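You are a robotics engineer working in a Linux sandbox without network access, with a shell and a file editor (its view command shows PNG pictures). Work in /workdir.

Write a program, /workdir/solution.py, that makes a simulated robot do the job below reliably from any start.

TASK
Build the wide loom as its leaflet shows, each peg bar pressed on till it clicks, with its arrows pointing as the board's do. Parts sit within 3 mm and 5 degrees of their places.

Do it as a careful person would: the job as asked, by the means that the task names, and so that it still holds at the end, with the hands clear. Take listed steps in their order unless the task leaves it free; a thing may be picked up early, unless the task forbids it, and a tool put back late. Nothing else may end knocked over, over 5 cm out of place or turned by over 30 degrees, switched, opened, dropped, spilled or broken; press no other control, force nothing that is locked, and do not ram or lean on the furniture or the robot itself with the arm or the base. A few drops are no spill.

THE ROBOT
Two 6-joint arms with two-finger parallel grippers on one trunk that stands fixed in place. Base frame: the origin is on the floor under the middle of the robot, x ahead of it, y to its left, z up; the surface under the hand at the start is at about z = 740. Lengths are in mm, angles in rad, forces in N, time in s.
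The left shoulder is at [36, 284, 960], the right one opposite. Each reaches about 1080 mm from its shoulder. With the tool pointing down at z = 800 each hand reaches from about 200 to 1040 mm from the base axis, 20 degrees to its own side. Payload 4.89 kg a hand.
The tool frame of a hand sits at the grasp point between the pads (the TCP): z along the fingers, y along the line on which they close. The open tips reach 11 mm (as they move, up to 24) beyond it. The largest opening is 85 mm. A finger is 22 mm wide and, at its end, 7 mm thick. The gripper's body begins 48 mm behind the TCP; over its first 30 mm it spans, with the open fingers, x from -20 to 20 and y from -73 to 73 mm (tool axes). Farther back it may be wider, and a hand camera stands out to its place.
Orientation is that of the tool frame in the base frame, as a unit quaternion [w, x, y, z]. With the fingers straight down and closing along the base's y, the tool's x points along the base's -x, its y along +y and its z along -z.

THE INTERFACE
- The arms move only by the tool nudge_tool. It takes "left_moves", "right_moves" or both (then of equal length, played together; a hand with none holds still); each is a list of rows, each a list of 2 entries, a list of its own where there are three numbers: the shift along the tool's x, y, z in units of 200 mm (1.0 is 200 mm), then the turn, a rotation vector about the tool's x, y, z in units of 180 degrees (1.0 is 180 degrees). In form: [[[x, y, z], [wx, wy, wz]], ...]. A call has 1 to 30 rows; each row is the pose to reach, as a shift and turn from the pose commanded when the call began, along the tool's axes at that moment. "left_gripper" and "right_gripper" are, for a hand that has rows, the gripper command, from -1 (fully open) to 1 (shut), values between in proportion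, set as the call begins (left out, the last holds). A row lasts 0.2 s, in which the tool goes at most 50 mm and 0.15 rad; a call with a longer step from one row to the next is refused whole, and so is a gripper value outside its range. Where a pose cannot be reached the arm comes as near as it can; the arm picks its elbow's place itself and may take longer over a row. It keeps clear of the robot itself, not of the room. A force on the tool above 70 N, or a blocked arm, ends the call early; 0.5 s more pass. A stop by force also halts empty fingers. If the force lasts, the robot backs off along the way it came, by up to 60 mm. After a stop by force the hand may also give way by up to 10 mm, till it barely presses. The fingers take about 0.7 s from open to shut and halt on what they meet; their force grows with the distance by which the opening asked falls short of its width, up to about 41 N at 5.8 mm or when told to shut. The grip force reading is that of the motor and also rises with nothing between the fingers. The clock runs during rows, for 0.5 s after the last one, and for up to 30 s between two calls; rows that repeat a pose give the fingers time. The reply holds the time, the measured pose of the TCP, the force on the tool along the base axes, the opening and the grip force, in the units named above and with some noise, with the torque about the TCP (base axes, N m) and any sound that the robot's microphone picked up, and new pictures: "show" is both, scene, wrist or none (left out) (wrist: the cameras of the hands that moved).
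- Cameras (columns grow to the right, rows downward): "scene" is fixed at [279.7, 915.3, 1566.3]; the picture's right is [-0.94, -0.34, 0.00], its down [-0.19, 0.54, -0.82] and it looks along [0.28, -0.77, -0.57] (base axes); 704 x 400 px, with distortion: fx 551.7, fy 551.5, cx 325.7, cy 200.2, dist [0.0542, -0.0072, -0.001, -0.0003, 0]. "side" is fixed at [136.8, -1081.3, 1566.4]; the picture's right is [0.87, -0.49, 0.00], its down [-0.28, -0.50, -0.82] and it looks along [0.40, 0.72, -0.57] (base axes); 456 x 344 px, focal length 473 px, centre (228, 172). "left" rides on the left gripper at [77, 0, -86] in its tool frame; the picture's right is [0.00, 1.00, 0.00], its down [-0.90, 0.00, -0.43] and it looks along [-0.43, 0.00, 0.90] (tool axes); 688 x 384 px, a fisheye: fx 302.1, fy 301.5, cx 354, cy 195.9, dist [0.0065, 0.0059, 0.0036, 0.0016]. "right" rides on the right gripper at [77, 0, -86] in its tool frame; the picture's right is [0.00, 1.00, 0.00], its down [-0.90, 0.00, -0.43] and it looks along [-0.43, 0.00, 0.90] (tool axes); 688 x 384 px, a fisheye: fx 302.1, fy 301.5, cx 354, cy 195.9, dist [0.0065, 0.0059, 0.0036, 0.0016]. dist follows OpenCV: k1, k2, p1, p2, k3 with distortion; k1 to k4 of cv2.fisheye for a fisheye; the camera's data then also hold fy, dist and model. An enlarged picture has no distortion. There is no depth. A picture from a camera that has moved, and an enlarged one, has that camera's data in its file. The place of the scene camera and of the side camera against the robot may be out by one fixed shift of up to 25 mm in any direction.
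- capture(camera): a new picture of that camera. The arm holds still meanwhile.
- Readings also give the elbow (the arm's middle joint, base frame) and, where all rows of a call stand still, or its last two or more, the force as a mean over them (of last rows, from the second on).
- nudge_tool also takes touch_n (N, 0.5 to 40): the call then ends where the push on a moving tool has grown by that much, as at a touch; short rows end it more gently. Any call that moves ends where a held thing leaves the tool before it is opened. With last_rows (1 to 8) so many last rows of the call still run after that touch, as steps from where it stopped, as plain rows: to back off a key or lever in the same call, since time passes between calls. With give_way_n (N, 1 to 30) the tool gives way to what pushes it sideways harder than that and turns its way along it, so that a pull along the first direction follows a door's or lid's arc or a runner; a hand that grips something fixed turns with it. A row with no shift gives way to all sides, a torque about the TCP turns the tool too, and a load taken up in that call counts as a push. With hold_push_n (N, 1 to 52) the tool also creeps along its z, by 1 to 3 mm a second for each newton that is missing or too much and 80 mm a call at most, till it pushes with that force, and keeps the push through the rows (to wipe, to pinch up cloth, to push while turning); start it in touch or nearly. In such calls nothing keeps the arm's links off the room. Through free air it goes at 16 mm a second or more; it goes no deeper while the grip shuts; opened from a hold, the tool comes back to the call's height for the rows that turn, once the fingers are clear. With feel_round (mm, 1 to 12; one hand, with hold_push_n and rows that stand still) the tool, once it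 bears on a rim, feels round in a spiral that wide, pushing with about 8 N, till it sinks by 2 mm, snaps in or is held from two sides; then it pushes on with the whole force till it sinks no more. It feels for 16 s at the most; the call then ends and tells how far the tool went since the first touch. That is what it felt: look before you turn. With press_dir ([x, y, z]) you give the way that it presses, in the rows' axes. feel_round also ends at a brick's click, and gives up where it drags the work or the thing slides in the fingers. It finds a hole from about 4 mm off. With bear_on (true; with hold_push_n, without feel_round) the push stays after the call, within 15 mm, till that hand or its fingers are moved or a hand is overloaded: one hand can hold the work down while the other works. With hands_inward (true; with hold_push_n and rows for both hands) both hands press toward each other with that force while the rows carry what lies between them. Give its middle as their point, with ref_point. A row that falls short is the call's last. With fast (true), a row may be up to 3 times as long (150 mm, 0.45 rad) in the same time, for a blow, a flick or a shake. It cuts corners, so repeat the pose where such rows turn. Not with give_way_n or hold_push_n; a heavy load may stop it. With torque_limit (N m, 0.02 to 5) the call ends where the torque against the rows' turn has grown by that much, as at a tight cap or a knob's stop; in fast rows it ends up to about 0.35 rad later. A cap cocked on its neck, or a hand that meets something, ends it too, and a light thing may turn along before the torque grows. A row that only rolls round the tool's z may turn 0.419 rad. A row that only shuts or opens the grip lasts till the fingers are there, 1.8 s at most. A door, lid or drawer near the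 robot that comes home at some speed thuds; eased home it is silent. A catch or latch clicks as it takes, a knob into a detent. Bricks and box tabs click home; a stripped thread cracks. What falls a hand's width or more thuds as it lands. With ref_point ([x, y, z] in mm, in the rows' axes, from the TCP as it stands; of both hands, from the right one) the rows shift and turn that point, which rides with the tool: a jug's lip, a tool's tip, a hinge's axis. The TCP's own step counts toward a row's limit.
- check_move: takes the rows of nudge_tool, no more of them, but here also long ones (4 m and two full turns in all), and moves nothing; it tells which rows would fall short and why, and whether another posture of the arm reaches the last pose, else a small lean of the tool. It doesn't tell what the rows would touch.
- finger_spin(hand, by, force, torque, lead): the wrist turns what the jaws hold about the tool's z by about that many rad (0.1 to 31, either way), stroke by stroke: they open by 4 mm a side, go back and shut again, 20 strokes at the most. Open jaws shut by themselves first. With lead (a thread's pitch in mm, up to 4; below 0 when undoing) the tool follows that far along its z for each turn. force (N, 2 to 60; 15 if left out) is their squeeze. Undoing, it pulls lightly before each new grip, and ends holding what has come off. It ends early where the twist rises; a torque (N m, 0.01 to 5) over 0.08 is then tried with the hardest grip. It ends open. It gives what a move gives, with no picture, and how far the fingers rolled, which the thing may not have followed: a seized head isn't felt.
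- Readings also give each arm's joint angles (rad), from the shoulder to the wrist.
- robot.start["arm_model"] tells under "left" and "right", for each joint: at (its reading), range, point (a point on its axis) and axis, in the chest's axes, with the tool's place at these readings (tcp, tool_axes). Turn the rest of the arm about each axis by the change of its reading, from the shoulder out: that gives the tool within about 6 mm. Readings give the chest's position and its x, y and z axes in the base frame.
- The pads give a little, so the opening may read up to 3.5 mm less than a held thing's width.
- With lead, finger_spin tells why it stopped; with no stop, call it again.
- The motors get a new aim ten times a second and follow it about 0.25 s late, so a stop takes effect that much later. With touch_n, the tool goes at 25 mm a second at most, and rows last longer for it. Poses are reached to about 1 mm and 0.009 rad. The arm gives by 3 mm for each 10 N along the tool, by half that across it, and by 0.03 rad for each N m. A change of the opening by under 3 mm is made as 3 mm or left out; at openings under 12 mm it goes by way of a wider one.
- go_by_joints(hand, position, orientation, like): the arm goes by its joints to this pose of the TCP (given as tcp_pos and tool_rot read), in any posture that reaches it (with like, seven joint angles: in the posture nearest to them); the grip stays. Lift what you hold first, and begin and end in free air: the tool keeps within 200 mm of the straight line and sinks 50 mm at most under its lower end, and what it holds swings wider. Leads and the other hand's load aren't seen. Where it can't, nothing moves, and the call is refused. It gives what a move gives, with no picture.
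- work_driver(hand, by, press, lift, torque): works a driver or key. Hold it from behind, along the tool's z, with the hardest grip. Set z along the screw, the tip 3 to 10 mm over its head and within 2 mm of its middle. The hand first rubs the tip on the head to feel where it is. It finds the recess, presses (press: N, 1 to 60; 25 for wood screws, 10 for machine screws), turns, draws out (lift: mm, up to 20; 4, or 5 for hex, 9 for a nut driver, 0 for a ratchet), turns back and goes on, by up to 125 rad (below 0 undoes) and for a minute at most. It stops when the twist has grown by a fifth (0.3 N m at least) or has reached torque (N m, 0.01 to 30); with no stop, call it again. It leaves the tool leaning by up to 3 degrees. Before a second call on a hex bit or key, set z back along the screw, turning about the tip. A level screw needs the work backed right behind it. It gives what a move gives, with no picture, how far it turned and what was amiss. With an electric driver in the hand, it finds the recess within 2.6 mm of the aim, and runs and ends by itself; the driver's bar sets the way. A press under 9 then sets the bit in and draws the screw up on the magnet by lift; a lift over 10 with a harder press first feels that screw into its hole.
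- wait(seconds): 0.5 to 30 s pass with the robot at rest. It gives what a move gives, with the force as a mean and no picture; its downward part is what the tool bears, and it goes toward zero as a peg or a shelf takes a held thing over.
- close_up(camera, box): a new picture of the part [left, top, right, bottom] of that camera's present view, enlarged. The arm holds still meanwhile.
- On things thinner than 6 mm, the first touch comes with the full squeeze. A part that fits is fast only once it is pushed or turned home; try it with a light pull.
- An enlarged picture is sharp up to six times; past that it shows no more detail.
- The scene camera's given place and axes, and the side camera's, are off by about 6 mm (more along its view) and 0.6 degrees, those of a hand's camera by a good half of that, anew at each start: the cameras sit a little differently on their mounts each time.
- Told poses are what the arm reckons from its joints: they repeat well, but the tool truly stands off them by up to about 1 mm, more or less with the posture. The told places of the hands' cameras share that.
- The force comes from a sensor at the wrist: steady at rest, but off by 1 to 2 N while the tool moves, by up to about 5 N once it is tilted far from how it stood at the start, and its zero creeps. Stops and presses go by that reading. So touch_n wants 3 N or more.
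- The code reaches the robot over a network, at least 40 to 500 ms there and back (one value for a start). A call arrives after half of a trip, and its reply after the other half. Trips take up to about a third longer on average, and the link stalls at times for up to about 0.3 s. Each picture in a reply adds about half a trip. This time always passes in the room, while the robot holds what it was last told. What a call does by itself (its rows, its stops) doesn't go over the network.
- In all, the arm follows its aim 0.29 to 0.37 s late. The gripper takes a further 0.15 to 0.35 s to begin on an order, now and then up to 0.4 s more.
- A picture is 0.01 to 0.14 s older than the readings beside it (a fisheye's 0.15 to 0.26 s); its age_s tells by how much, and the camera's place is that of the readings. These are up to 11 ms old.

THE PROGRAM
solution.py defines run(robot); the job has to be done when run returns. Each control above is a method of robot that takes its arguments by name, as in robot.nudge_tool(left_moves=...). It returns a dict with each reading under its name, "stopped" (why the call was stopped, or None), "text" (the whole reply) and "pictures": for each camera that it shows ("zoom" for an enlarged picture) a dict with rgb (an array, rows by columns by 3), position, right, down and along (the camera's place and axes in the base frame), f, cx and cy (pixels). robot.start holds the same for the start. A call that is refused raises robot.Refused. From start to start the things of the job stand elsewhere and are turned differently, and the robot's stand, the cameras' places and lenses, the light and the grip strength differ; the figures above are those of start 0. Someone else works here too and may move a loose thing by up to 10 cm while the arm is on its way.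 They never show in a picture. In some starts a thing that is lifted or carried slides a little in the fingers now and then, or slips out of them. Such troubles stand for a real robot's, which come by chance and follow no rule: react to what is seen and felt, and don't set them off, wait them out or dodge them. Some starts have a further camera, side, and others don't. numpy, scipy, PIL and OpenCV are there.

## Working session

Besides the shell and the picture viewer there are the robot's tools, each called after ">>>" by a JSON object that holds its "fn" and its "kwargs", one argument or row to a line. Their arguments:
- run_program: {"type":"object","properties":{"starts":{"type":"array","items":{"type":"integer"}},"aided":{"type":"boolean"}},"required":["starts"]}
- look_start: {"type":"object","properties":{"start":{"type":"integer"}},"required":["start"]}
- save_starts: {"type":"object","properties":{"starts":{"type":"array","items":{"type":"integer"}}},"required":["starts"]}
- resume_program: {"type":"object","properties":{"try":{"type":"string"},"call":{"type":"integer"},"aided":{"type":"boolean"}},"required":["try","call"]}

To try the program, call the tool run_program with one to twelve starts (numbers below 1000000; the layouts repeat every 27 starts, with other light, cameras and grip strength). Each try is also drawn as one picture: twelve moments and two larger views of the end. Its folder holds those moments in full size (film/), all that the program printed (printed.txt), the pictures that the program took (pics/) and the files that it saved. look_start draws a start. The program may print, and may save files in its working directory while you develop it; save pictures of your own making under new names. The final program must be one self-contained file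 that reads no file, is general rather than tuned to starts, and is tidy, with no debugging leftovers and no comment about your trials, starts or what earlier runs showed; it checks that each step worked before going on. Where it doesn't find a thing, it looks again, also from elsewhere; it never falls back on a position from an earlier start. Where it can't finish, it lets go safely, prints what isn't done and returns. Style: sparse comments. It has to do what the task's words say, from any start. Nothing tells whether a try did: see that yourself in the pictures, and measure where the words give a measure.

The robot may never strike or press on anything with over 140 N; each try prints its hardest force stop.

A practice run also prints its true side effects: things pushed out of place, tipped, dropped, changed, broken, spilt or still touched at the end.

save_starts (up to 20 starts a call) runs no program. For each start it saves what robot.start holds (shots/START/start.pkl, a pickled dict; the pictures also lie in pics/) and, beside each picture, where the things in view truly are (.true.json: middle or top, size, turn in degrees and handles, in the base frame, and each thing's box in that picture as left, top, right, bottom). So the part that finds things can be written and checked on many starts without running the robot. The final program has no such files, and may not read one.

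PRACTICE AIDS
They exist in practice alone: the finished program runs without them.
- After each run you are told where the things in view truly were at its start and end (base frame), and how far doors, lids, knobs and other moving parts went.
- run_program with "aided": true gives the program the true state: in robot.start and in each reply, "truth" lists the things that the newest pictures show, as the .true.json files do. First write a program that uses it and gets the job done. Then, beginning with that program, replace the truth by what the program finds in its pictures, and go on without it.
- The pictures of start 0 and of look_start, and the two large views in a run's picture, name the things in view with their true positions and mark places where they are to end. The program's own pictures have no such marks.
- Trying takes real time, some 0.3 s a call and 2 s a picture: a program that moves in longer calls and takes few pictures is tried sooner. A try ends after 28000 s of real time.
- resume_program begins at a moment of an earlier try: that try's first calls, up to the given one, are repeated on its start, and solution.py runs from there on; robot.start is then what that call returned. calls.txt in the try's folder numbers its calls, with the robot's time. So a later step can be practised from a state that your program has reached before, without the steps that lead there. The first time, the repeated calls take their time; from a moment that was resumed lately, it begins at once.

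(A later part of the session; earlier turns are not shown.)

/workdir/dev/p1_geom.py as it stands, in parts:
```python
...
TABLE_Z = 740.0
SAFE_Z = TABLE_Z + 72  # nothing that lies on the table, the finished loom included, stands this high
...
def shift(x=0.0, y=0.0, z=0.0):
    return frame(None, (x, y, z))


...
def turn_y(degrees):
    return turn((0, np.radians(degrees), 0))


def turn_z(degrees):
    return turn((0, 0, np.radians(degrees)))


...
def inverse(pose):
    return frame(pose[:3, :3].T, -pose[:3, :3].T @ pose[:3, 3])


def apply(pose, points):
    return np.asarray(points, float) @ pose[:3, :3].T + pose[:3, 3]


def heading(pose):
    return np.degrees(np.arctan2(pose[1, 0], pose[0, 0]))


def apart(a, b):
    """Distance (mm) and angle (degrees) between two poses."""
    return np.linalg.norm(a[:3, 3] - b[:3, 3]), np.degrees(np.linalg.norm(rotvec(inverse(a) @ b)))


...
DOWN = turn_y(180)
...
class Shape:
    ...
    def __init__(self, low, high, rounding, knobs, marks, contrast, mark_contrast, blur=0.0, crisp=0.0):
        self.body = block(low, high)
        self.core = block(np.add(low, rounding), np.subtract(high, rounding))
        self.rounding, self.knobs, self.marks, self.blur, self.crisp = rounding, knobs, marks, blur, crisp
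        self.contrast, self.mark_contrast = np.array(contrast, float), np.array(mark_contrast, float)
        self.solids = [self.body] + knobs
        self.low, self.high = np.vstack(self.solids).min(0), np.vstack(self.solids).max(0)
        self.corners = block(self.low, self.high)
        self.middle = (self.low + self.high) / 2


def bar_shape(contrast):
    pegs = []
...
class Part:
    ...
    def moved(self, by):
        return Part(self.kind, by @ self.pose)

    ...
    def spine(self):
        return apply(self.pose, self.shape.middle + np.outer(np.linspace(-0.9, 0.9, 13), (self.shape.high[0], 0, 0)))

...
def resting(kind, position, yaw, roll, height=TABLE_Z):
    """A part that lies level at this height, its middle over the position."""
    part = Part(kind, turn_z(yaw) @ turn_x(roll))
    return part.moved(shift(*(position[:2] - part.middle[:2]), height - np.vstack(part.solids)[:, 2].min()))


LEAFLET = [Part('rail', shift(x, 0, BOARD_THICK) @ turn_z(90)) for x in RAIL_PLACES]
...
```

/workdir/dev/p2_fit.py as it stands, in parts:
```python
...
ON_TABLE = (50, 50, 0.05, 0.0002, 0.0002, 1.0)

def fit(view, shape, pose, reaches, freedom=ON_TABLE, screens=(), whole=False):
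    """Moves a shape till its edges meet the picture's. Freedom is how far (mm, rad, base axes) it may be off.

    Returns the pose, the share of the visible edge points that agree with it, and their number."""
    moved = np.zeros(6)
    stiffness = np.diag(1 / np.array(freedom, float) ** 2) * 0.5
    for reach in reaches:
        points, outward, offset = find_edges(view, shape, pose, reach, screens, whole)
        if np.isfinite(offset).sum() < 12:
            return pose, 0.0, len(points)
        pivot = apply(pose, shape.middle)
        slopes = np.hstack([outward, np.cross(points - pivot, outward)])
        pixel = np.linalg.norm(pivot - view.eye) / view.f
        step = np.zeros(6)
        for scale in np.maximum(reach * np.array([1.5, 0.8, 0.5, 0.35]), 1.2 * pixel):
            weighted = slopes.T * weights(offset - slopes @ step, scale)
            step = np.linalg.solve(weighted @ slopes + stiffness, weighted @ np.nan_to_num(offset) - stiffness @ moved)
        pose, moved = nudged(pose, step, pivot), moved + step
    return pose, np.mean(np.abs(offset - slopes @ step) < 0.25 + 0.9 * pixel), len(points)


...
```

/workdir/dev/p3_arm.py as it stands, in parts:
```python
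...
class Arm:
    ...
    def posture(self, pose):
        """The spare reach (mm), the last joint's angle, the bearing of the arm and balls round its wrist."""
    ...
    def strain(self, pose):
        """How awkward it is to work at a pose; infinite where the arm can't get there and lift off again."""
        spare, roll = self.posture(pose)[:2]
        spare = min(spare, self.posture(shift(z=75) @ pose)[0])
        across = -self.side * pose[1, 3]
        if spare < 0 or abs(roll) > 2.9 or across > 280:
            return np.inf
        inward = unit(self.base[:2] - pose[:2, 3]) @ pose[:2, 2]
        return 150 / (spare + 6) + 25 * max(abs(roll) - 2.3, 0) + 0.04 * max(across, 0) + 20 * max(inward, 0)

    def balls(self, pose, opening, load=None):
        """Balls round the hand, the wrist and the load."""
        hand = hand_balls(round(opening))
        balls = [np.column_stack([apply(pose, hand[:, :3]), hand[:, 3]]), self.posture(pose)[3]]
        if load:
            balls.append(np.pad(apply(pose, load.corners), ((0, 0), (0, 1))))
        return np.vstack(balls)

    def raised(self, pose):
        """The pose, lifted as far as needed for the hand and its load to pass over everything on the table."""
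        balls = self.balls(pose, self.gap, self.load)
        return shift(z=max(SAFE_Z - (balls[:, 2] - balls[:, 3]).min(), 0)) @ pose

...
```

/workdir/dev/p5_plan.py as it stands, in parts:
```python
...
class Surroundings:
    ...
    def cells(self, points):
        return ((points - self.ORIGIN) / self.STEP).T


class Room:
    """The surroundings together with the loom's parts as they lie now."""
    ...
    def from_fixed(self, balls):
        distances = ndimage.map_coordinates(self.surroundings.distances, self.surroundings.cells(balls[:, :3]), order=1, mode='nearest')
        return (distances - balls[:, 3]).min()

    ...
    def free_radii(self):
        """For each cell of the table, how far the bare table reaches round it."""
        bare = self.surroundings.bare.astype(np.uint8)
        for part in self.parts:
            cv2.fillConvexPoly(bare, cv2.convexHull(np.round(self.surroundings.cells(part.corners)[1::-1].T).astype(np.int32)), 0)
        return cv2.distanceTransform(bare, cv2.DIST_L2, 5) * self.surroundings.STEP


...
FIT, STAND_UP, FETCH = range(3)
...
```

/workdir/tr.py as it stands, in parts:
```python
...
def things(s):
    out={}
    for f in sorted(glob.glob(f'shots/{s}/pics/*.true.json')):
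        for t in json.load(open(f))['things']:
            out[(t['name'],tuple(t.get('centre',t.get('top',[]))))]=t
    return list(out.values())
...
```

```bash
cd /workdir; cat dev/p4_see.py dev/p5_plan.py
```

```text
# ---------------------------------------------------------------- finding things

COLOURS = {'board': (29, 7, 0.25, 0.62), 'yellow': (44, 8, 0.45, 1), 'teal': (180, 22, 0.22, 1), 'pink': (-25, 16, 0.2, 1)}


class Overhead(View):
    """A view redrawn as if its camera looked straight down, so that a pixel spans STEP mm of the table."""
    STEP = 1.5

    def __init__(self, view):
        self.view, self.eye = view, view.eye
        self.pose = frame(np.diag([1, -1, -1]), view.eye)
        self.f = (view.eye[2] - TABLE_Z) / self.STEP
        half = int(1.5 * self.f)
        self.centre = np.array([half, half])
        pixels = np.dstack(np.meshgrid(np.arange(2 * half), np.arange(2 * half)))
        points = self.unproject(pixels, TABLE_Z)
        seen = view.sees(points) & (np.linalg.norm(pixels - half, axis=2) < half)
        left, top, width, height = cv2.boundingRect(seen.astype(np.uint8))
        crop = np.s_[top:top + height, left:left + width]
        self.centre, self.seen = self.centre - (left, top), seen[crop]
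        self.hidden = (~self.seen).astype(np.uint8)
        self.rgb = view.sample(view.project(points[crop]))
        self.hue, self.saturation, self.light = cv2.split(cv2.cvtColor(cv2.GaussianBlur(self.rgb, (0, 0), 0.6), cv2.COLOR_RGB2HSV))
        grey = cv2.resize(self.light * (self.seen & (self.saturation < 0.08)), None, fx=0.25, fy=0.25, interpolation=cv2.INTER_AREA)
        table = cv2.blur(cv2.morphologyEx(grey, cv2.MORPH_CLOSE, disc(21)), (5, 5))
        self.darkness = 1 - self.light / np.maximum(cv2.resize(table, (width, height)), 1)
        self.colours = {kind: self._coloured(kind) for kind in SHAPES}

    def unproject(self, pixels, z):
        flat = self.eye[:2] + (pixels - self.centre) * (1, -1) * (self.eye[2] - z) / self.f
        return np.concatenate([flat, np.full(flat.shape[:-1] + (1,), z)], -1)

    def _coloured(self, kind):
        """How much each pixel looks like that kind of part, from 0 to 1."""
        if kind == 'rail':
            return np.clip((self.darkness - 0.08) / 0.12, 0, 1) * (self.saturation < 0.2)
        hue, spread, low, high = COLOURS[kind]
        alike = (np.abs((self.hue - hue + 180) % 360 - 180) < spread) & (self.saturation > low) & (self.saturation <= high)
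        return alike.astype(np.float32)

    def strips(self, kind, length, width, rim, shrink, least):
        """The middles (pixels) and headings of patches of this colour and size (mm), the best first."""
        image = np.where(self.seen, self.colours[kind], np.float32(0.35))
        image = cv2.resize(image, None, fx=1 / shrink, fy=1 / shrink, interpolation=cv2.INTER_AREA)
        step = self.STEP * shrink
        half = int(np.hypot(length / 2 + rim[0], width / 2 + rim[1]) / step) + 1
        x, y = np.meshgrid(np.arange(-half, half + 1) * step, np.arange(half, -half - 1, -1) * step)
        angles = np.arange(0, np.pi, 12 / length)
        scores = []
        for angle in angles:
            u, v = np.abs(x * np.cos(angle) + y * np.sin(angle)), np.abs(y * np.cos(angle) - x * np.sin(angle))
            inner, outer = [np.clip((length / 2 + a - u) / step + 0.5, 0, 1) * np.clip((width / 2 + b - v) / step + 0.5, 0, 1)
                            for a, b in ((0, 0), rim)]
            kernel = inner / inner.sum() - 0.5 * (outer - inner) / (outer - inner).sum()
            scores.append(cv2.filter2D(image, -1, kernel.astype(np.float32), borderType=cv2.BORDER_CONSTANT))
        best, index = np.max(scores, 0), np.argmax(scores, 0)
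        rows, columns = np.nonzero((best == cv2.dilate(best, disc(30 / step))) & (best > least))
        order = np.argsort(-best[rows, columns])
        return [((np.array([c, r]) + 0.5) * shrink - 0.5, np.degrees(angles[index[r, c]])) for r, c in zip(rows[order], columns[order])]

    def hole_pairs(self, span):
        """The middles (pixels) and headings of grey strips between two dark dots that lie this far apart."""
        rim = disc(9) - np.pad(disc(7), 1) * disc(9)
        depth = (1 - self.light / np.maximum(cv2.erode(self.light, rim), 1)) * self.seen
        dots = np.argwhere((depth > 0.15) & (depth == cv2.dilate(depth, disc(7))))[:, ::-1]
        lengths = np.linalg.norm(dots[:, None] - dots, axis=2) * self.STEP
        grey = self.colours['rail']
        pairs = [(dots[i], dots[j]) for i, j in np.argwhere(np.triu(np.abs(lengths - span) < 4.5))]
        return [((a + b) / 2, np.degrees(np.arctan2(a[1] - b[1], b[0] - a[0]))) for a, b in pairs
                if self.sample(np.linspace(a, b, 16), np.where(self.seen, grey, np.float32(0.6))).mean() > 0.55]

    def match(self, part, reach):
        """Slides a part's silhouette over the picture. Returns it at the best place, the pixels gained and their share."""
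        silhouette = self.mask(part.solids).astype(np.float32)
        if part.upright and part.kind != 'rail':
            silhouette -= self.mask([apply(part.pose, mark) for mark in part.shape.marks])
        left, top, width, height = cv2.boundingRect((silhouette > 0).astype(np.uint8))
        if not width:
            return part, 0.0, 0.0
        silhouette = silhouette[top:top + height, left:left + width]
        likeness = (2 * self.colours[part.kind] - 1) * self.seen
        window = np.pad(likeness, reach)[top:top + height + 2 * reach, left:left + width + 2 * reach]
        _, gain, _, (x, y) = cv2.minMaxLoc(cv2.matchTemplate(window, silhouette, cv2.TM_CCORR))
        scale = (self.eye[2] - part.middle[2]) / self.f
        return part.moved(shift((x - reach) * scale, (reach - y) * scale)), gain, gain / silhouette.sum()


def disc(diameter):
    size = int(diameter) | 1
    return cv2.getStructuringElement(cv2.MORPH_ELLIPSE, (size, size))


def table_white(view):
    """The colour cast of a view that shows mostly the grey table."""
    points = np.array([(x, y, TABLE_Z) for x in range(420, 860, 8) for y in range(-300, 300, 8)])
    colours = view.sample(view.project(points))[0][view.sees(points)] + 1
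    colours /= colours.mean(1, keepdims=True)
    white = np.median(colours, 0)
    return np.median(colours[np.linalg.norm(colours - white, axis=1) < 0.1], 0)


def arrows_agree(view, part):
    """Above zero if the part's arrows are seen to point along its x axis, below zero if against it."""
    marks = np.array(part.shape.marks)
    wide = (0.6 * marks[:, (0, 2)] + 0.4 * marks.mean(1, keepdims=True)).reshape(-1, 3)
    points = apply(part.pose, np.array([wide, wide + (0.65 * np.ptp(marks[0, :, 0]), 0, 0)]))
    level = np.log(view.sample(view.project(points)) + 12) @ part.shape.mark_contrast
    visible = view.sees(points).all(0)
    return (level[0] - level[1])[visible].mean() if visible.any() else 0.0


def find_board(overheads, fitted=()):
    """The board's pose, or None. Fitted are the parts on it, with their poses in its frame."""
    found = []
    for overhead in overheads:
        view = overhead.view
        scale = (view.eye[2] - TABLE_Z) / (view.eye[2] - TABLE_Z - BOARD_THICK)
        for pixel, yaw in overhead.strips('board', 250 * scale, 165 * scale, (20, 20), 3, 0.25)[:2]:
            for flip in (0, 180):
                pose = shift(*overhead.unproject(pixel, TABLE_Z + BOARD_THICK)[:2], TABLE_Z) @ turn_z(yaw + flip) @ shift(y=2.5)
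                pose = fit(view, SHAPES['board'], pose, (20, 10, 5))[0]
                screens = [part.moved(pose).corners for part in fitted]
                pose, agreement, count = fit(view, SHAPES['board'], pose, (4, 2), screens=screens)
                if agreement > 0.65 and count > 110 and arrows_agree(view, Part('board', pose)) > 0.15:
                    found.append((agreement ** 2 * count, len(found), pose))
    return max(found)[2] if found else None


def examine(overhead, guess, reaches=(4, 2.5, 1.5)):
    """The part that is truly seen near a guess, or None."""
    view, rail = overhead.view, guess.kind == 'rail'
    pose, agreement, _ = fit(view, guess.shape, guess.pose, reaches, whole=not rail)
    part = Part(guess.kind, pose)
    visible, share = view.sees(part.spine).mean(), overhead.match(part, 0)[2]
    if agreement < 0.73 or visible < 0.65 or share < (0.0 if rail and agreement > 0.8 else 0.45):
        return None
    part.mark = (agreement + 0.5 * share) * visible * 300 / np.linalg.norm(part.middle - view.eye)
    if part.upright and not rail and arrows_agree(view, part) < 0:
        part.mark /= 2
    return part


def find_parts(overhead, kinds=KINDS):
    """The parts that lie on the table in a view."""
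    found = []
    scale = (overhead.eye[2] - TABLE_Z) / (overhead.eye[2] - TABLE_Z - 11)
    for kind in kinds:
        if kind == 'rail':
            for pixel, yaw in overhead.hole_pairs(126 * scale):
                found.append(examine(overhead, resting(kind, overhead.unproject(pixel, TABLE_Z + RAIL_THICK), yaw, 0)))
            continue
        for pixel, yaw in overhead.strips(kind, 99 * scale, 11, (10, 0), 2, 0.5)[:8]:
            position = overhead.unproject(pixel, TABLE_Z + 9)
            guesses = [overhead.match(resting(kind, position, yaw + flip, roll), 12) for roll in (0, 90) for flip in (0, 180)]
            best = max(gain for _, gain, _ in guesses)
            found += [examine(overhead, guess) for guess, gain, share in guesses if share > 0.25 and gain > 0.7 * best]
    kept = []
    for part in sorted(filter(None, found), key=lambda part: -part.mark):
        if not any(overlap(part, other) for other in kept):
            kept.append(part)
    return kept


def overlap(a, b):
    """Whether two parts take up the same room, so that they are one and the same."""
    return (np.linalg.norm(a.spine[:, None, :2] - b.spine[:, :2], axis=2).min(1) < 12).mean() > 0.3


def is_gone(overhead, part):
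    """Whether a view shows the place of a part, and shows it empty."""
    if overhead.sees(part.spine).mean() < 0.7 or overhead.match(part, 5)[2] > 0:
        return False
    return fit(overhead.view, part.shape, part.pose, (5, 2))[1] < 0.6


# ---------------------------------------------------------------- room to move

class Surroundings:
    """Where the table is bare, and how far any point is from the leaflets, the wall and other things on the tables."""
    STEP = 5.0
    ORIGIN = np.array([150.0, -750.0, TABLE_Z])
    CLUTTER_HEIGHT, LEAFLET_HEIGHT, LEAFLET_DEPTH = 58.0, 275.0, 190.0

    def __init__(self, overheads, parts):
        self.points = self.ORIGIN + self.STEP * np.stack(np.meshgrid(range(240), range(300), [0], indexing='ij'), -1)[:, :, 0]
        table, loom, other = np.zeros((3, 240, 300), bool)
        for overhead in overheads:
            grey = overhead.seen & (overhead.saturation < 0.06) & (overhead.darkness < 0.3)
            grey &= overhead.light < 1.25 * np.median(overhead.light[grey])
            state = np.where(cv2.medianBlur(grey.astype(np.uint8), 5), 1, 3).astype(np.uint8)
            state[cv2.dilate(overhead.mask([part.corners for part in parts]), disc(13)) > 0] = 2
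            state = overhead.sample(overhead.project(self.points), state * overhead.seen)
            table, loom, other = table | (state == 1), loom | (state == 2), other | (state == 3)
        taken = ndimage.binary_opening(~table & ~loom, np.ones((3, 3)))
        self.bare = ~taken
        x = self.points[:, :, 0]
        sheets = ndimage.binary_opening(other & ~table, np.ones((6, 18))) & (x > 760)
        feet = np.where(sheets.any(0), x[sheets.argmax(0), 0], np.inf)
        feet = ndimage.minimum_filter1d(feet, 5) - self.STEP
        slope = np.clip((x - feet) * self.LEAFLET_HEIGHT / self.LEAFLET_DEPTH, 0, self.LEAFLET_HEIGHT)
        height = np.where(x >= feet, slope, taken * self.CLUTTER_HEIGHT)
        height[x > feet[110:190].min() + self.LEAFLET_DEPTH] = np.inf
        self.bare &= height == 0
        self.height = height
        filled = height[:, :, None] > np.arange(70) * self.STEP
        self.distances = ndimage.distance_transform_edt(~filled, self.STEP).astype(np.float32) - self.STEP / 2

    def cells(self, points):
        return ((points - self.ORIGIN) / self.STEP).T


class Room:
    """The surroundings together with the loom's parts as they lie now."""

    def __init__(self, surroundings, parts):
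        self.surroundings, self.parts = surroundings, parts
        self.inverses = np.array([inverse(part.pose @ shift(*part.shape.middle)) for part in parts])
        self.halves = np.array([(part.shape.high - part.shape.low) / 2 for part in parts])

    def without(self, part):
        return Room(self.surroundings, [other for other in self.parts if other is not part])

    def from_fixed(self, balls):
        distances = ndimage.map_coordinates(self.surroundings.distances, self.surroundings.cells(balls[:, :3]), order=1, mode='nearest')
        return (distances - balls[:, 3]).min()

    def clearance(self, balls):
        """The least distance of the balls from anything; below zero also where one of them meets the table."""
        if (balls[:, 2] - 1.1 * balls[:, 3]).min() < TABLE_Z + 0.3:
            return -1.0
        local = balls[:, :3] @ self.inverses[:, :3, :3].transpose(0, 2, 1) + self.inverses[:, None, :3, 3]
        outside = np.linalg.norm(np.maximum(np.abs(local) - self.halves[:, None], 0), axis=2)
        return min((outside - balls[:, 3]).min(), self.from_fixed(balls))

    def free_radii(self):
        """For each cell of the table, how far the bare table reaches round it."""
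        bare = self.surroundings.bare.astype(np.uint8)
        for part in self.parts:
            cv2.fillConvexPoly(bare, cv2.convexHull(np.round(self.surroundings.cells(part.corners)[1::-1].T).astype(np.int32)), 0)
        return cv2.distanceTransform(bare, cv2.DIST_L2, 5) * self.surroundings.STEP


# ---------------------------------------------------------------- grasps

# The tool's pose in the part's frame; rolls are those at which the part can be put down again from this grasp.
Grasp = collections.namedtuple('Grasp', 'pose opening width cost rolls use')
FIT, STAND_UP, FETCH = range(3)


def peg_grasps(bar):
    """The fingers close along the bar, on the caps of its second and fourth peg. This leaves them room in the loom,
    and lets the hand lean round the bar, to take it lying and put it down standing."""
    def grasp(angle, aside, side, cost, rolls, use):
        pose = shift(-0.55, 0, 25.2) @ turn_x(angle) @ shift(0, aside, tip_reach(53) - 3.7) @ turn_z(side) @ DOWN
        return Grasp(pose, 53, 47.3, cost, rolls, use)

    if bar.upright:
        return [grasp(lean, 0, side, 0.8 * abs(lean), [0], FIT if abs(lean) < 20 else FETCH)
                for lean in (0, -14, 14, -28, 28) for side in (-90, 90)]
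    if abs(abs(bar.roll) - 90) > 6 or abs(bar.pose[2, 0]) > 0.05:
        return []
    up, grasps = np.sign(bar.roll), []
    for lean, side in itertools.product((47, 30, 20, 10, 0, -15, -30), (-90, 90)):
        angle = 90 - lean
        camera_down = side == -90 * up
        spare = angle - (58 if camera_down else 32)
        if spare <= 33:
            rolls = [up * roll for roll in (max(spare, 0), spare + 12) if 0 <= roll <= 33]
            grasps.append(grasp(-up * angle, 0.15 * lean * up, side, 0.6 * max(spare, 0), rolls, STAND_UP))
        grasps.append(grasp(-up * angle, 0.15 * lean * up, side, 0.5 * abs(lean), [90 * up], FETCH))
    return grasps


def cross_grasps(part):
    """The fingers close across the part. The hand may pitch along it and, a little, roll round it."""
    across = unit(np.cross(UP, part.pose[:3, 0]))
    axes = frame(np.column_stack([part.pose[:3, 0], across, np.cross(part.pose[:3, 0], across)]), part.middle)
    local = apply(inverse(axes), np.vstack(part.solids))
    low, high = local.min(0), local.max(0)
    base = inverse(part.pose) @ axes @ shift(0, (low[1] + high[1]) / 2, low[2])
    width, rail, grasps = high[1] - low[1], part.kind == 'rail', []
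    for place, pitch, roll in itertools.product(PEGS, (0, -15, 15, -30, 30, -45, 45), (0, -8, 8, -15, 15)):
        tilt, opening = np.radians(abs(pitch)), width + (9 if roll else 11)
        corner_to_peg = (min(6.5 / np.tan(max(tilt, 0.01)), 22) - 6.5 * np.tan(tilt)) / 2
        along = place * (1.25 if rail else 1) + np.sign(pitch) * (corner_to_peg - 11 * np.cos(tilt))
        height = 1.8 + 11 * np.sin(tilt) + (opening / 2 + 7) * np.sin(np.radians(abs(roll))) * np.cos(tilt)
        cost = 0.5 * abs(pitch) + 2.2 * abs(roll) + 0.25 * abs(place)
        use = FIT if rail and part.upright and not roll and cost < 14 else FETCH
        for flip in (0, 180):
            pose = base @ shift(along, 0, height) @ turn_y(pitch) @ turn_x(roll) @ shift(z=tip_reach(width)) @ turn_z(flip) @ DOWN
            grasps.append(Grasp(pose, opening, width, cost, [part.roll], use))
    return grasps


def grasps_for(part, use):
    grasps = [] if part.kind == 'rail' else peg_grasps(part)
    if use == FETCH or part.kind == 'rail':
        grasps += cross_grasps(part)
    return [grasp for grasp in grasps if grasp.use == use or (use == FETCH and grasp.use == FIT)]
```

```bash
cd /workdir; cat dev/e5.py dev/e6.py dev/t_sur.py dev/t_data.py dev/util.py; ls runs; ls shots | head -40; cat tr.py mont.py
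```

```text
import pickle
def run(robot):
    readings=dict(robot.start)
    arms=[Arm(robot,n,readings) for n in ('left','right')]
    t=[t for t in robot.start['truth'] if t['name']=='loom board'][0]
    board=shift(t['centre'][0],t['centre'][1],740)@turn_z(t['yaw'])@shift(0,2.5,0)
    park=lambda a: shift(450,a.side*500,1050)@DOWN
    out={'survey':{},'cal':{},'board':board,'start':{k:v for k,v in robot.start.items()}}
    arms[1].move(park(arms[1]))
    for a in arms:
        V=[]
        for x,lean in ((500,0),(770,-8)):
            a.move(shift(x,a.side*230,1050)@turn_y(lean)@DOWN)
            a.move(a.pose)
            V.append(a.view())
        out['survey'][a.name]=V
        V=[]
        for tw,z in ((0,980),(-90,900),(0,860),(90,900),(140,880)):
            p=shift(board[0,3],board[1,3],z)@turn_z(-a.side*tw)@DOWN@shift(-20)
            a.move(p); V.append(a.view())
        out['cal'][a.name]=V
        m,b,q=calibrate(V,board)
        print(a.name,m[:3,3].round(1),np.degrees(rotvec(m)).round(2),b[:2,3].round(1),round(q,2))
        a.move(shift(z=100)@a.pose,park(a))
    for k in ('survey','cal'):
        out[k]={n:[dict(v.__dict__,rgb=v.rgb.astype(np.uint8)) for v in V] for n,V in out[k].items()}
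    pickle.dump(out,open('data.pkl','wb'))

def truth_pose(t):
    x,y,_=t['centre']
    if t['name']=='loom board': return shift(x,y,740)@turn_z(t['yaw'])@shift(0,2.5,0)
    if t['name']=='stud rail': return shift(x,y,740)@turn_z(t['yaw']+90)
    if t['tilt']<10: return shift(x,y,740)@turn_z(t['yaw'])
    return shift(x,y,748)@turn_z(t['yaw'])@turn_x(90)@shift(0,0,-13)
def show(p): return np.round(p[:3,3],2).tolist(), np.round(np.degrees(rotvec(p)),2).tolist()
def run(robot):
    readings=dict(robot.start)
    a,b=[Arm(robot,n,readings) for n in ('right','left')]
    T=robot.start['truth']
    near=lambda x,y: truth_pose(min(T,key=lambda t:np.hypot(t['centre'][0]-x,t['centre'][1]-y)))
    board=near(540,-116)
    b.move(shift(450,500,1050)@DOWN)
    V=[]
    for tw,z in ((0,980),(-90,900),(0,860),(90,900),(140,880)):
        p=shift(board[0,3],board[1,3],z)@turn_z(-a.side*tw)@DOWN@shift(-20)
        a.move(p); V.append(a.view())
    a.mount,board,q=calibrate(V,board)
    print('cal',show(a.mount),show(board),q)
    def best(cands):
        return min(cands,key=lambda g:abs(a.posture(g)[1]))
    placed=[]
    def install(kind,pose,targets,grasps,opening,gap):
        nonlocal board
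        g=best([pose@x for x in grasps]); rel=inverse(pose)@g
        up=lambda p,z: frame(p[:3,:3],(p[0,3],p[1,3],z))
        a.move(up(a.pose,900),up(g,900),shift(z=45)@g); a.grip(opening)
        v=a.view(apply(pose,SHAPES[kind].corners),25)
        pose,q,n=fit(v,SHAPES[kind],pose,(4,2,1,1))
        print('fit',kind,show(pose),q,n)
        g=pose@rel
        a.move(shift(z=22)@g); a.settle(shift(z=22)@g,[(0,0,0)],0.5)
        print('touch',a.feel(g,6,4)); 
        a.grip(0); print('gap',a.gap,show(inverse(g)@a.pose))
        a.load=Part(kind,inverse(a.pose)@pose); a.load_gap=a.gap
        t=min(targets,key=lambda t:abs(a.posture(t@rel)[1]))
        a.move(up(a.pose,880),up(t@rel,880),shift(z=14)@t@inverse(a.load.pose))
        a.move(a.pose)
        v=a.view()
        held,q,n=fit(v,SHAPES[kind],a.held.pose,(3,2,1,1),(2,2,0.7,0.02,0.02,0.03))
        print('held',show(inverse(a.held.pose)@held),q,n)
        nb,q,n=fit(v,SHAPES['board'],board,(3,2,1,1),screens=Part(kind,held).solids+[s for p in placed for s in p.solids])
        print('board',show(inverse(board)@nb),q,n)
        for p in placed:
            np_,q,n=fit(v,p.shape,p.pose,(2,1,1),screens=Part(kind,held).solids)
            print(' placed',p.kind,show(inverse(nb@inverse(board)@p.pose)@np_),q,n)
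        t=nb@inverse(board)@t
        a.load.pose=inverse(a.pose)@held
        seat=t@inverse(a.load.pose)
        pts=apply(a.load.pose,[(-50,0,0),(50,0,0)])
        a.settle(shift(z=13 if kind=='rail' else 8)@seat,pts,0.5)
        print('before',show(inverse(t)@a.held.pose),a.force)
        s=a.feel(shift(z=-3)@seat,8,1.0)
        print('felt',s,show(inverse(t)@a.held.pose),a.force,readings['text'][:300])
        a.view()
        if kind!='rail':
            for f in (20,35,50):
                a.send([a.pose]*8,hold_push_n=f)
                print('press',f,show(inverse(t)@a.held.pose),a.force,a.gap,readings['text'][:600])
                if 'click' in readings['text']: break
            a.view()
        a.grip(opening)
        a.move(shift(z=50)@a.pose)
        v=a.view()
        p,q,n=fit(v,SHAPES[kind],t,(3,2,1,1),(3,3,3,0.05,0.05,0.05))
        print('after',show(inverse(t)@p),q,n)
        placed.append(Part(kind,t))
    rg=[turn_z(k)@shift(z=2.5+tip_reach(16))@DOWN for k in (0,180)]
    for (x,y),place in (((519,135),-75),((853,-167),-25)):
        install('rail',near(x,y),[board@shift(place,0,20)@turn_z(k) for k in (90,-90)],rg,28,16)
    bg=[shift(-0.55,0,25.3-4+tip_reach(47.3))@turn_z(k)@DOWN for k in (90,-90)]
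    install('pink',near(726,122),[board@shift(-55,48,31.5)],bg,53,47.3)
from t_data import *
import time
g=load('p1_geom.py','p2_fit.py','p3_arm.py','p4_see.py','p5_plan.py'); globals().update({k:v for k,v in g.items() if not k.startswith('__')})
def prep(s):
    d=data(g,s); T=truth(g,s); out=[]
    for n in ('left','right'):
        V=d['survey'][n]+d['cal'][n]
        white=table_white(V[0])
        for v in V: v.rgb=(v.rgb/white).astype(np.float32)
        m,b,q=calibrate(V[:1]+V[2:],d['board'])
        for v in V: v.set_mount(m)
        out.append(V)
    return out,T,b,d
if __name__=='__main__':
    ims=[]
    for s in RUNS:
        VV,T,b,d=prep(s); t=time.time()
        O=[Overhead(v) for v in VV[0][:2]+VV[1][:2]]
        fb=find_board(O); parts=[]
        for p in sorted([p for o in O for p in find_parts(o)],key=lambda p:-p.mark):
            if not any(overlap(p,q) for q in parts): parts.append(p)
        err=[min((apart(p.pose,q)[0],min(apart(p.pose,q)[1],180-apart(p.pose,q)[1]) if k=='rail' else apart(p.pose,q)[1]) for k,q in T if k==p.kind) for p in parts]
        t1=time.time(); S=Surroundings(O,parts+[Part('board',b)])
        print(s,np.round(apart(fb,b),1),len(parts),np.max(err,0).round(1),round(t1-t,1),round(time.time()-t1,1))
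        im=cv2.applyColorMap(np.clip(np.nan_to_num(S.height,posinf=300)*.8,0,255).astype(np.uint8),cv2.COLORMAP_JET); im[S.bare]=128
        for p in parts+[Part('board',b)]: cv2.fillConvexPoly(im,cv2.convexHull(np.round(S.cells(p.corners)[1::-1].T).astype(np.int32)),(0,0,0))
        ims.append(cv2.resize(im[::-1,::-1],None,fx=1.5,fy=1.5,interpolation=cv2.INTER_NEAREST))
    mont(ims,'pics/a.png',4)
from util import *
import pickle
sys.path.insert(0,'/workdir')
os.chdir('/workdir')
import tr
RUNS={int(f.split('start')[1].split('/')[0]):f for f in sorted(glob.glob('/workdir/runs/01[06]_start*/data.pkl'))}
def data(g,s):
    d=pickle.load(open(RUNS[s],'rb'))
    def mk(x):
        v=g['View'].__new__(g['View']); v.__dict__.update(x); v.rgb=v.rgb.astype(np.float32)
        T=v.told@told[cur[0]]; v.hand_solids=[g['apply'](T,s) for s in g['hand_solids'](85)]; v.set_mount(np.eye(4)); return v
    st=d['start']; told={}; cur=[None]
    for n in ('left','right'):
        w,x,y,z=st[n+'_tool_rot']; told[n]=g['inverse'](g['camera_pose'](st['pictures'][n]))@g['frame'](g['Rotation'].from_quat([x,y,z,w]).as_matrix(),st[n+'_tcp_pos'])
    for k in ('survey','cal'):
        for n in ('left','right'): cur[0]=n; d[k][n]=[mk(x) for x in d[k][n]]
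    return d
def truth(g,s):
    shift,turn_z,turn_x=g['shift'],g['turn_z'],g['turn_x']
    out=[]
    for t in tr.things(s%27):
        x,y,_=t['centre']
        if t['name']=='loom board': out.append(('board',shift(x,y,740)@turn_z(t['yaw'])@shift(0,2.5,0)))
        elif t['name']=='stud rail': out.append(('rail',shift(x,y,740)@turn_z(t['yaw']+90)))
        elif 'peg bar' in t['name']:
            out.append((t['name'].split()[0],shift(x,y,740)@turn_z(t['yaw']) if t['tilt']<10 else shift(x,y,748)@turn_z(t['yaw'])@turn_x(90)@shift(0,0,-13)))
    return out
if __name__=='__main__':
    g=load('p1_geom.py','p2_fit.py')
    ims=[]
    for s in (0,3,5,7,9,11):
        d=data(g,s)
        for n in ('left','right'):
            for v in d['survey'][n]: ims.append(v.rgb[::-1,::-1,::-1].astype(np.uint8))
    mont(ims,'pics/a.png',6,300)
import json,glob,cv2,numpy as np,sys,os
sys.path.insert(0,'/workdir')
from mont import mont
def load(*parts):
    g={}
    exec(compile(''.join(open('/workdir/dev/'+p).read() for p in parts),'parts','exec'),g)
    return g
def pic(f):
    d=json.load(open(f.replace('.png','.json')))
    d={k:(np.array(v) if isinstance(v,list) else v) for k,v in d.items()}
    d['rgb']=cv2.imread(f)[:,:,::-1].copy()
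    return d
def ortho(view,pose,xr,yr,z,res):
    xs=np.arange(xr[0],xr[1],res);ys=np.arange(yr[1],yr[0],-res)
    P=np.stack(list(np.meshgrid(xs,ys))+[np.full((len(ys),len(xs)),z)],-1)
    W=P@pose[:3,:3].T+pose[:3,3]
    return view.sample(view.project(W))[:,:,::-1].astype(np.uint8)
003_start2
004_start2
005_start7
006_start2
007_start2
008_start2
009_start10
010_start16
011_start16
012_start0
013_start0
014_start0
015_start0
016_start0
016_start11
016_start13
016_start19
016_start22
016_start25
016_start3
016_start5
016_start7
016_start9
0
1
10
11
12
13
14
15
16
17
18
19
2
20
21
22
23
24
25
26
3
4
5
6
7
8
9
import json,glob,sys
def things(s):
    out={}
    for f in sorted(glob.glob(f'shots/{s}/pics/*.true.json')):
        for t in json.load(open(f))['things']:
            out[(t['name'],tuple(t.get('centre',t.get('top',[]))))]=t
    return list(out.values())
if __name__=='__main__':
    for s in sys.argv[1:]:
        print('==',s)
        for t in things(s):
            print({k:v for k,v in t.items() if k!='box'})
import cv2,sys,numpy as np
def mont(files,out,cols,w=None,rot=False):
    ims=[cv2.imread(f) if isinstance(f,str) else f for f in files]
    if rot: ims=[i[::-1,::-1] for i in ims]
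    if w: ims=[cv2.resize(i,(w,int(i.shape[0]*w/i.shape[1])),interpolation=cv2.INTER_AREA) for i in ims]
    H=max(i.shape[0] for i in ims);W=max(i.shape[1] for i in ims)
    rows=(len(ims)+cols-1)//cols
    o=np.zeros((H*rows,W*cols,3),np.uint8)
    for k,i in enumerate(ims):
        o[k//cols*H:k//cols*H+i.shape[0],k%cols*W:k%cols*W+i.shape[1]]=i
    cv2.imwrite(out,o)
if __name__=='__main__':
    mont(sys.argv[4:],sys.argv[1],int(sys.argv[2]),int(sys.argv[3]) or None)
```

View /workdir/start0/pics/000_scene.png

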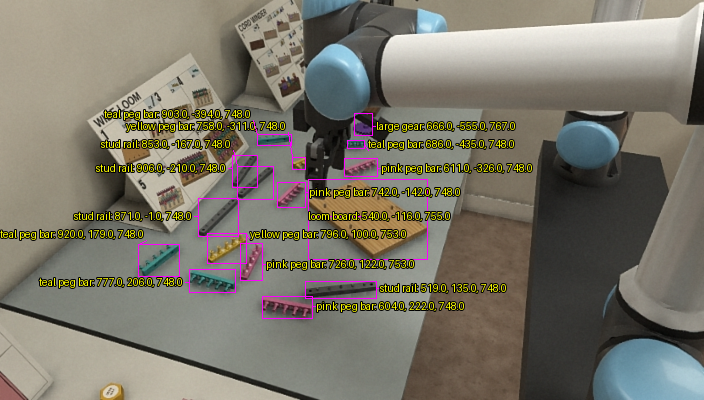

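```bash
cd /workdir; python3 - <<'E'
import re
def sub(f,a,b,n=1):
    s=open(f).read(); assert s.count(a)>=1,(f,a); open(f,'w').write(s.replace(a,b) if n==0 else s.replace(a,b,n))
# boxes for clearance
sub('dev/p1_geom.py',"""        self.middle = (self.low + self.high) / 2
""","""        self.middle = (self.low + self.high) / 2
        groups = [self.body] + ([np.vstack(knobs)] if high[1] < 10 else knobs)
        self.boxes = np.array([[(group.max(0) + group.min(0)) / 2, np.ptp(group, axis=0) / 2] for group in groups])
""")
sub('dev/p2_fit.py','''def fit(view, shape, pose, reaches, freedom=ON_TABLE, screens=(), whole=False):
    """Moves a shape till its edges meet the picture's. Freedom is how far (mm, rad, base axes) it may be off.
''','''def fit(view, shape, pose, reaches, freedom=ON_TABLE, screens=(), whole=False, axes=np.eye(3)):
    """Moves a shape till its edges meet the picture's. Freedom is how far (mm, rad, along the axes) it may be off.
''')
sub('dev/p2_fit.py',"""    stiffness = np.diag(1 / np.array(freedom, float) ** 2) * 0.5
""","""    slack = np.kron(np.eye(2), axes) / freedom
    stiffness = 0.5 * slack @ slack.T
""")
s=open('dev/p5_plan.py').read()
a=s.index("class Room:"); b=s.index("    def from_fixed")
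s=s[:a]+'''class Room:
    """The surroundings together with the loom's parts as they lie now."""

    def __init__(self, surroundings, parts):
        self.surroundings, self.parts = surroundings, parts
        self.inverses = np.array([inverse(part.pose @ shift(*middle)) for part in parts for middle, _ in part.shape.boxes])
        self.halves = np.array([half for part in parts for _, half in part.shape.boxes])

'''+s[b:]
s=s.replace("""        self.bare &= height == 0
        self.height = height
""","""        patches = ndimage.label(height == 0)[0]
        self.bare = patches == 1 + np.bincount(patches.ravel())[1:].argmax()
""").replace("""        self.bare = ~taken
""","")
s=s.replace("""        local = balls[:, :3] @ self.inverses[:, :3, :3].transpose(0, 2, 1) + self.inverses[:, None, :3, 3]
        outside = np.linalg.norm(np.maximum(np.abs(local) - self.halves[:, None], 0), axis=2)
        return min((outside - balls[:, 3]).min(), self.from_fixed(balls))
""","""        low = balls[balls[:, 2] - balls[:, 3] < SAFE_Z + 20]
        local = low[:, :3] @ self.inverses[:, :3, :3].transpose(0, 2, 1) + self.inverses[:, None, :3, 3]
        outside = np.linalg.norm(np.maximum(np.abs(local) - self.halves[:, None], 0), axis=2)
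        return (outside - low[:, 3]).min(initial=self.from_fixed(balls))
""")
open('dev/p5_plan.py','w').write(s)
sub('dev/p3_arm.py',"""        across = -self.side * pose[1, 3]
""","""        across = max(-self.side * apply(pose, [(0, 0, 0), (0, 0, -self.length)])[:, 1])
""")
E
cat > dev/p6_plan.py <<'E'


# ---------------------------------------------------------------- choosing the next step

Plan = collections.namedtuple('Plan', 'cost arm part grasp')
Goal = collections.namedtuple('Goal', 'cost pose slot')  # where a held part is to go; no slot means on the table
NOWHERE = Goal(np.inf, None, None)


def cheapest(choices, count=None):
    return sorted((choice for choice in choices if choice.cost < np.inf), key=lambda choice: choice.cost)[:count]


class Planner:
    """What is known about the table, and what is best done next."""

    def __init__(self, arms):
        self.arms = arms
        self.surroundings = self.board = None
        self.loose = []
        self.fitted = []  # entries of LEAFLET
        self.mishaps = []  # tool poses at which something went wrong

    @property
    def empty_slots(self):
        return [slot for slot in LEAFLET if slot not in self.fitted]

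    @property
    def open_slots(self):
        """The places that the leaflet's present step has still to fill."""
        return [slot for slot in self.empty_slots if slot.kind == self.empty_slots[0].kind]

    @property
    def loom(self):
        return [Part('board', self.board)] + [slot.moved(self.board) for slot in self.fitted]

    def room(self, without=None):
        return Room(self.surroundings, self.loom + [part for part in self.loose if part is not without])

    def effort(self, arm, pose, opening, room):
        strain = arm.strain(pose)
        clearance = room.clearance(arm.balls(pose, opening)) if strain < np.inf else 0
        if clearance < 1:
            return np.inf
        mishaps = sum(np.all(np.less(apart(pose, mishap), (15, 12))) for mishap in self.mishaps)
        return strain + 60 / (clearance + 1) + 25 * mishaps

    def holds(self, part, use, room):
        return [Plan(grasp.cost + self.effort(arm, part.pose @ grasp.pose, grasp.opening, room), arm, part, grasp)
                for grasp in grasps_for(part, use) for arm in self.arms]

    def seat(self, plan, room):
        """The best place on the loom for a part in this grasp."""
        goals = [NOWHERE]
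        for slot in self.open_slots:
            for flip in (0, 180) if slot.kind == 'rail' else (0,):
                pose = slot.pose @ turn_z(flip)
                cost = self.effort(plan.arm, self.board @ pose @ plan.grasp.pose, plan.grasp.opening, room)
                goals.append(Goal(cost if slot.kind == plan.part.kind else np.inf, pose, slot))
        return min(goals, key=lambda goal: goal.cost)

    def spot(self, plan, room):
        """The best place on the table for a part in this grasp, with an eye to the grasp that follows."""
        _, arm, part, grasp = plan
        radii, points = room.free_radii(), self.surroundings.points
        way = np.linalg.norm(points - part.middle, axis=2) + 2 * np.linalg.norm(points - (600, 130 * arm.side, TABLE_Z), axis=2)
        costs = np.where(radii > 24, 0.02 * way + 0.3 * np.maximum(95 - radii, 0), np.inf)
        goals = []
        while len(goals) < 300 and costs.min() < np.inf:
            cell = np.unravel_index(costs.argmin(), costs.shape)
            for yaw, roll in itertools.product(range(0, 360, 30), grasp.rolls):
                rest = resting(part.kind, points[cell], yaw, roll)
                free = ndimage.map_coordinates(radii, self.surroundings.cells(rest.spine)[:2], order=1).min()
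                if free > 24:
                    cost = self.effort(arm, rest.pose @ grasp.pose, grasp.opening, room) + 300 / free
                    goals.append(Goal(cost + costs[cell] + 0.7 * abs(roll - 90 * round(roll / 90)), rest.pose, None))
            costs[np.linalg.norm(points - points[cell], axis=2) < 60] = np.inf
        return min([NOWHERE] + [self.with_sequel(part.kind, goal, room) for goal in cheapest(goals, 8)], key=lambda goal: goal.cost)

    def with_sequel(self, kind, goal, room):
        part = Part(kind, goal.pose)
        part = resting(kind, part.middle, heading(part.pose), 90 * round(part.roll / 90))
        sequel = min([100] + [plan.cost for plan in self.holds(part, FIT if part.upright else STAND_UP, room)])
        return goal._replace(cost=goal.cost + sequel)

    def next_plan(self):
        """Fit a part of the present step, stand one up, fetch one to where that can be done, or clear the way to one."""
        wanted = [part for part in self.loose if part.kind == self.open_slots[0].kind]
        in_the_way = [part for part in self.loose if part not in wanted and any(spacing(part, other) < 50 for other in wanted)]
        best = Plan(np.inf, None, None, None)
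        for parts, use, extra in ((wanted, FIT, 0), (wanted, STAND_UP, 40), (wanted, FETCH, 100), (in_the_way, FETCH, 170)):
            if best.cost < extra + 30:
                break
            rooms = {part: self.room(part) for part in parts}
            plans = cheapest((plan for part in parts for plan in self.holds(part, use, rooms[part])), 12)
            for plan in plans:
                if extra + plan.cost + 30 * (use != FIT) < best.cost:
                    goal = (self.seat if use == FIT else self.spot)(plan, rooms[plan.part])
                    best = min(best, plan._replace(cost=extra + plan.cost + goal.cost), key=lambda plan: plan.cost)
        return best if best.part else None

    def viewpoint(self, point, distance, arms, twists=(0, 45, -45, 90, -90)):
        """An arm and a pose from which its camera looks at a point of the table, or None."""
        room, choices = self.room(), []
        for arm, lean, twist in itertools.product(arms, (0, 12, 24, 36), twists):
            bearing = np.degrees(np.arctan2(point[1] - arm.base[1], point[0] - arm.base[0]))
            pose = shift(*point[:2], TABLE_Z) @ turn_z(bearing) @ turn_y(-lean) @ turn_z(twist) @ shift(z=distance) @ DOWN
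            pose = arm.raised(pose @ shift(0.3 * distance - 35))
            if arm.posture(pose)[0] > 10 and room.from_fixed(arm.balls(pose, arm.gap, arm.load)) > 12:
                cost = arm.strain(shift(z=-75) @ pose) + lean + 0.1 * abs(twist - twists[0])
                choices.append(Plan(cost, arm, None, pose))
        return next(((choice.arm, choice.grasp) for choice in cheapest(choices)), None)
E
cat >> dev/p4_see.py <<'E'


def spacing(a, b):
    return np.linalg.norm(a.spine[:, None, :2] - b.spine[:, :2], axis=2).min()
E
python3 - <<'E'
import sys; sys.path.insert(0,'/workdir'); import os; os.chdir('/workdir'); import tr
for s in range(27):
    t=[t for t in tr.things(s) if t['name']=='loom board'][0]; print(s,t['centre'][:2],round(t['yaw']),end=' | ')
E
```

```text
0 [540.0, -116.0] -34 | 1 [543.0, 37.0] 158 | 2 [679.0, -28.0] -87 | 3 [653.0, -62.0] -86 | 4 [752.0, -86.0] -97 | 5 [729.0, 1.0] -91 | 6 [729.0, 50.0] -90 | 7 [759.0, -94.0] -86 | 8 [666.0, -16.0] 3 | 9 [565.0, -39.0] 47 | 10 [794.0, 40.0] -89 | 11 [674.0, 63.0] 179 | 12 [678.0, -50.0] -90 | 13 [686.0, 48.0] -89 | 14 [569.0, -21.0] -89 | 15 [795.0, -1.0] -90 | 16 [760.0, -75.0] -90 | 17 [559.0, -71.0] 167 | 18 [778.0, -50.0] -90 | 19 [662.0, -51.0] 12 | 20 [612.0, -40.0] 87 | 21 [678.0, -50.0] -90 | 22 [733.0, -97.0] -89 | 23 [518.0, -97.0] -20 | 24 [728.0, -50.0] -90 | 25 [679.0, 50.0] -90 | 26 [508.0, 120.0] -18 | 
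```

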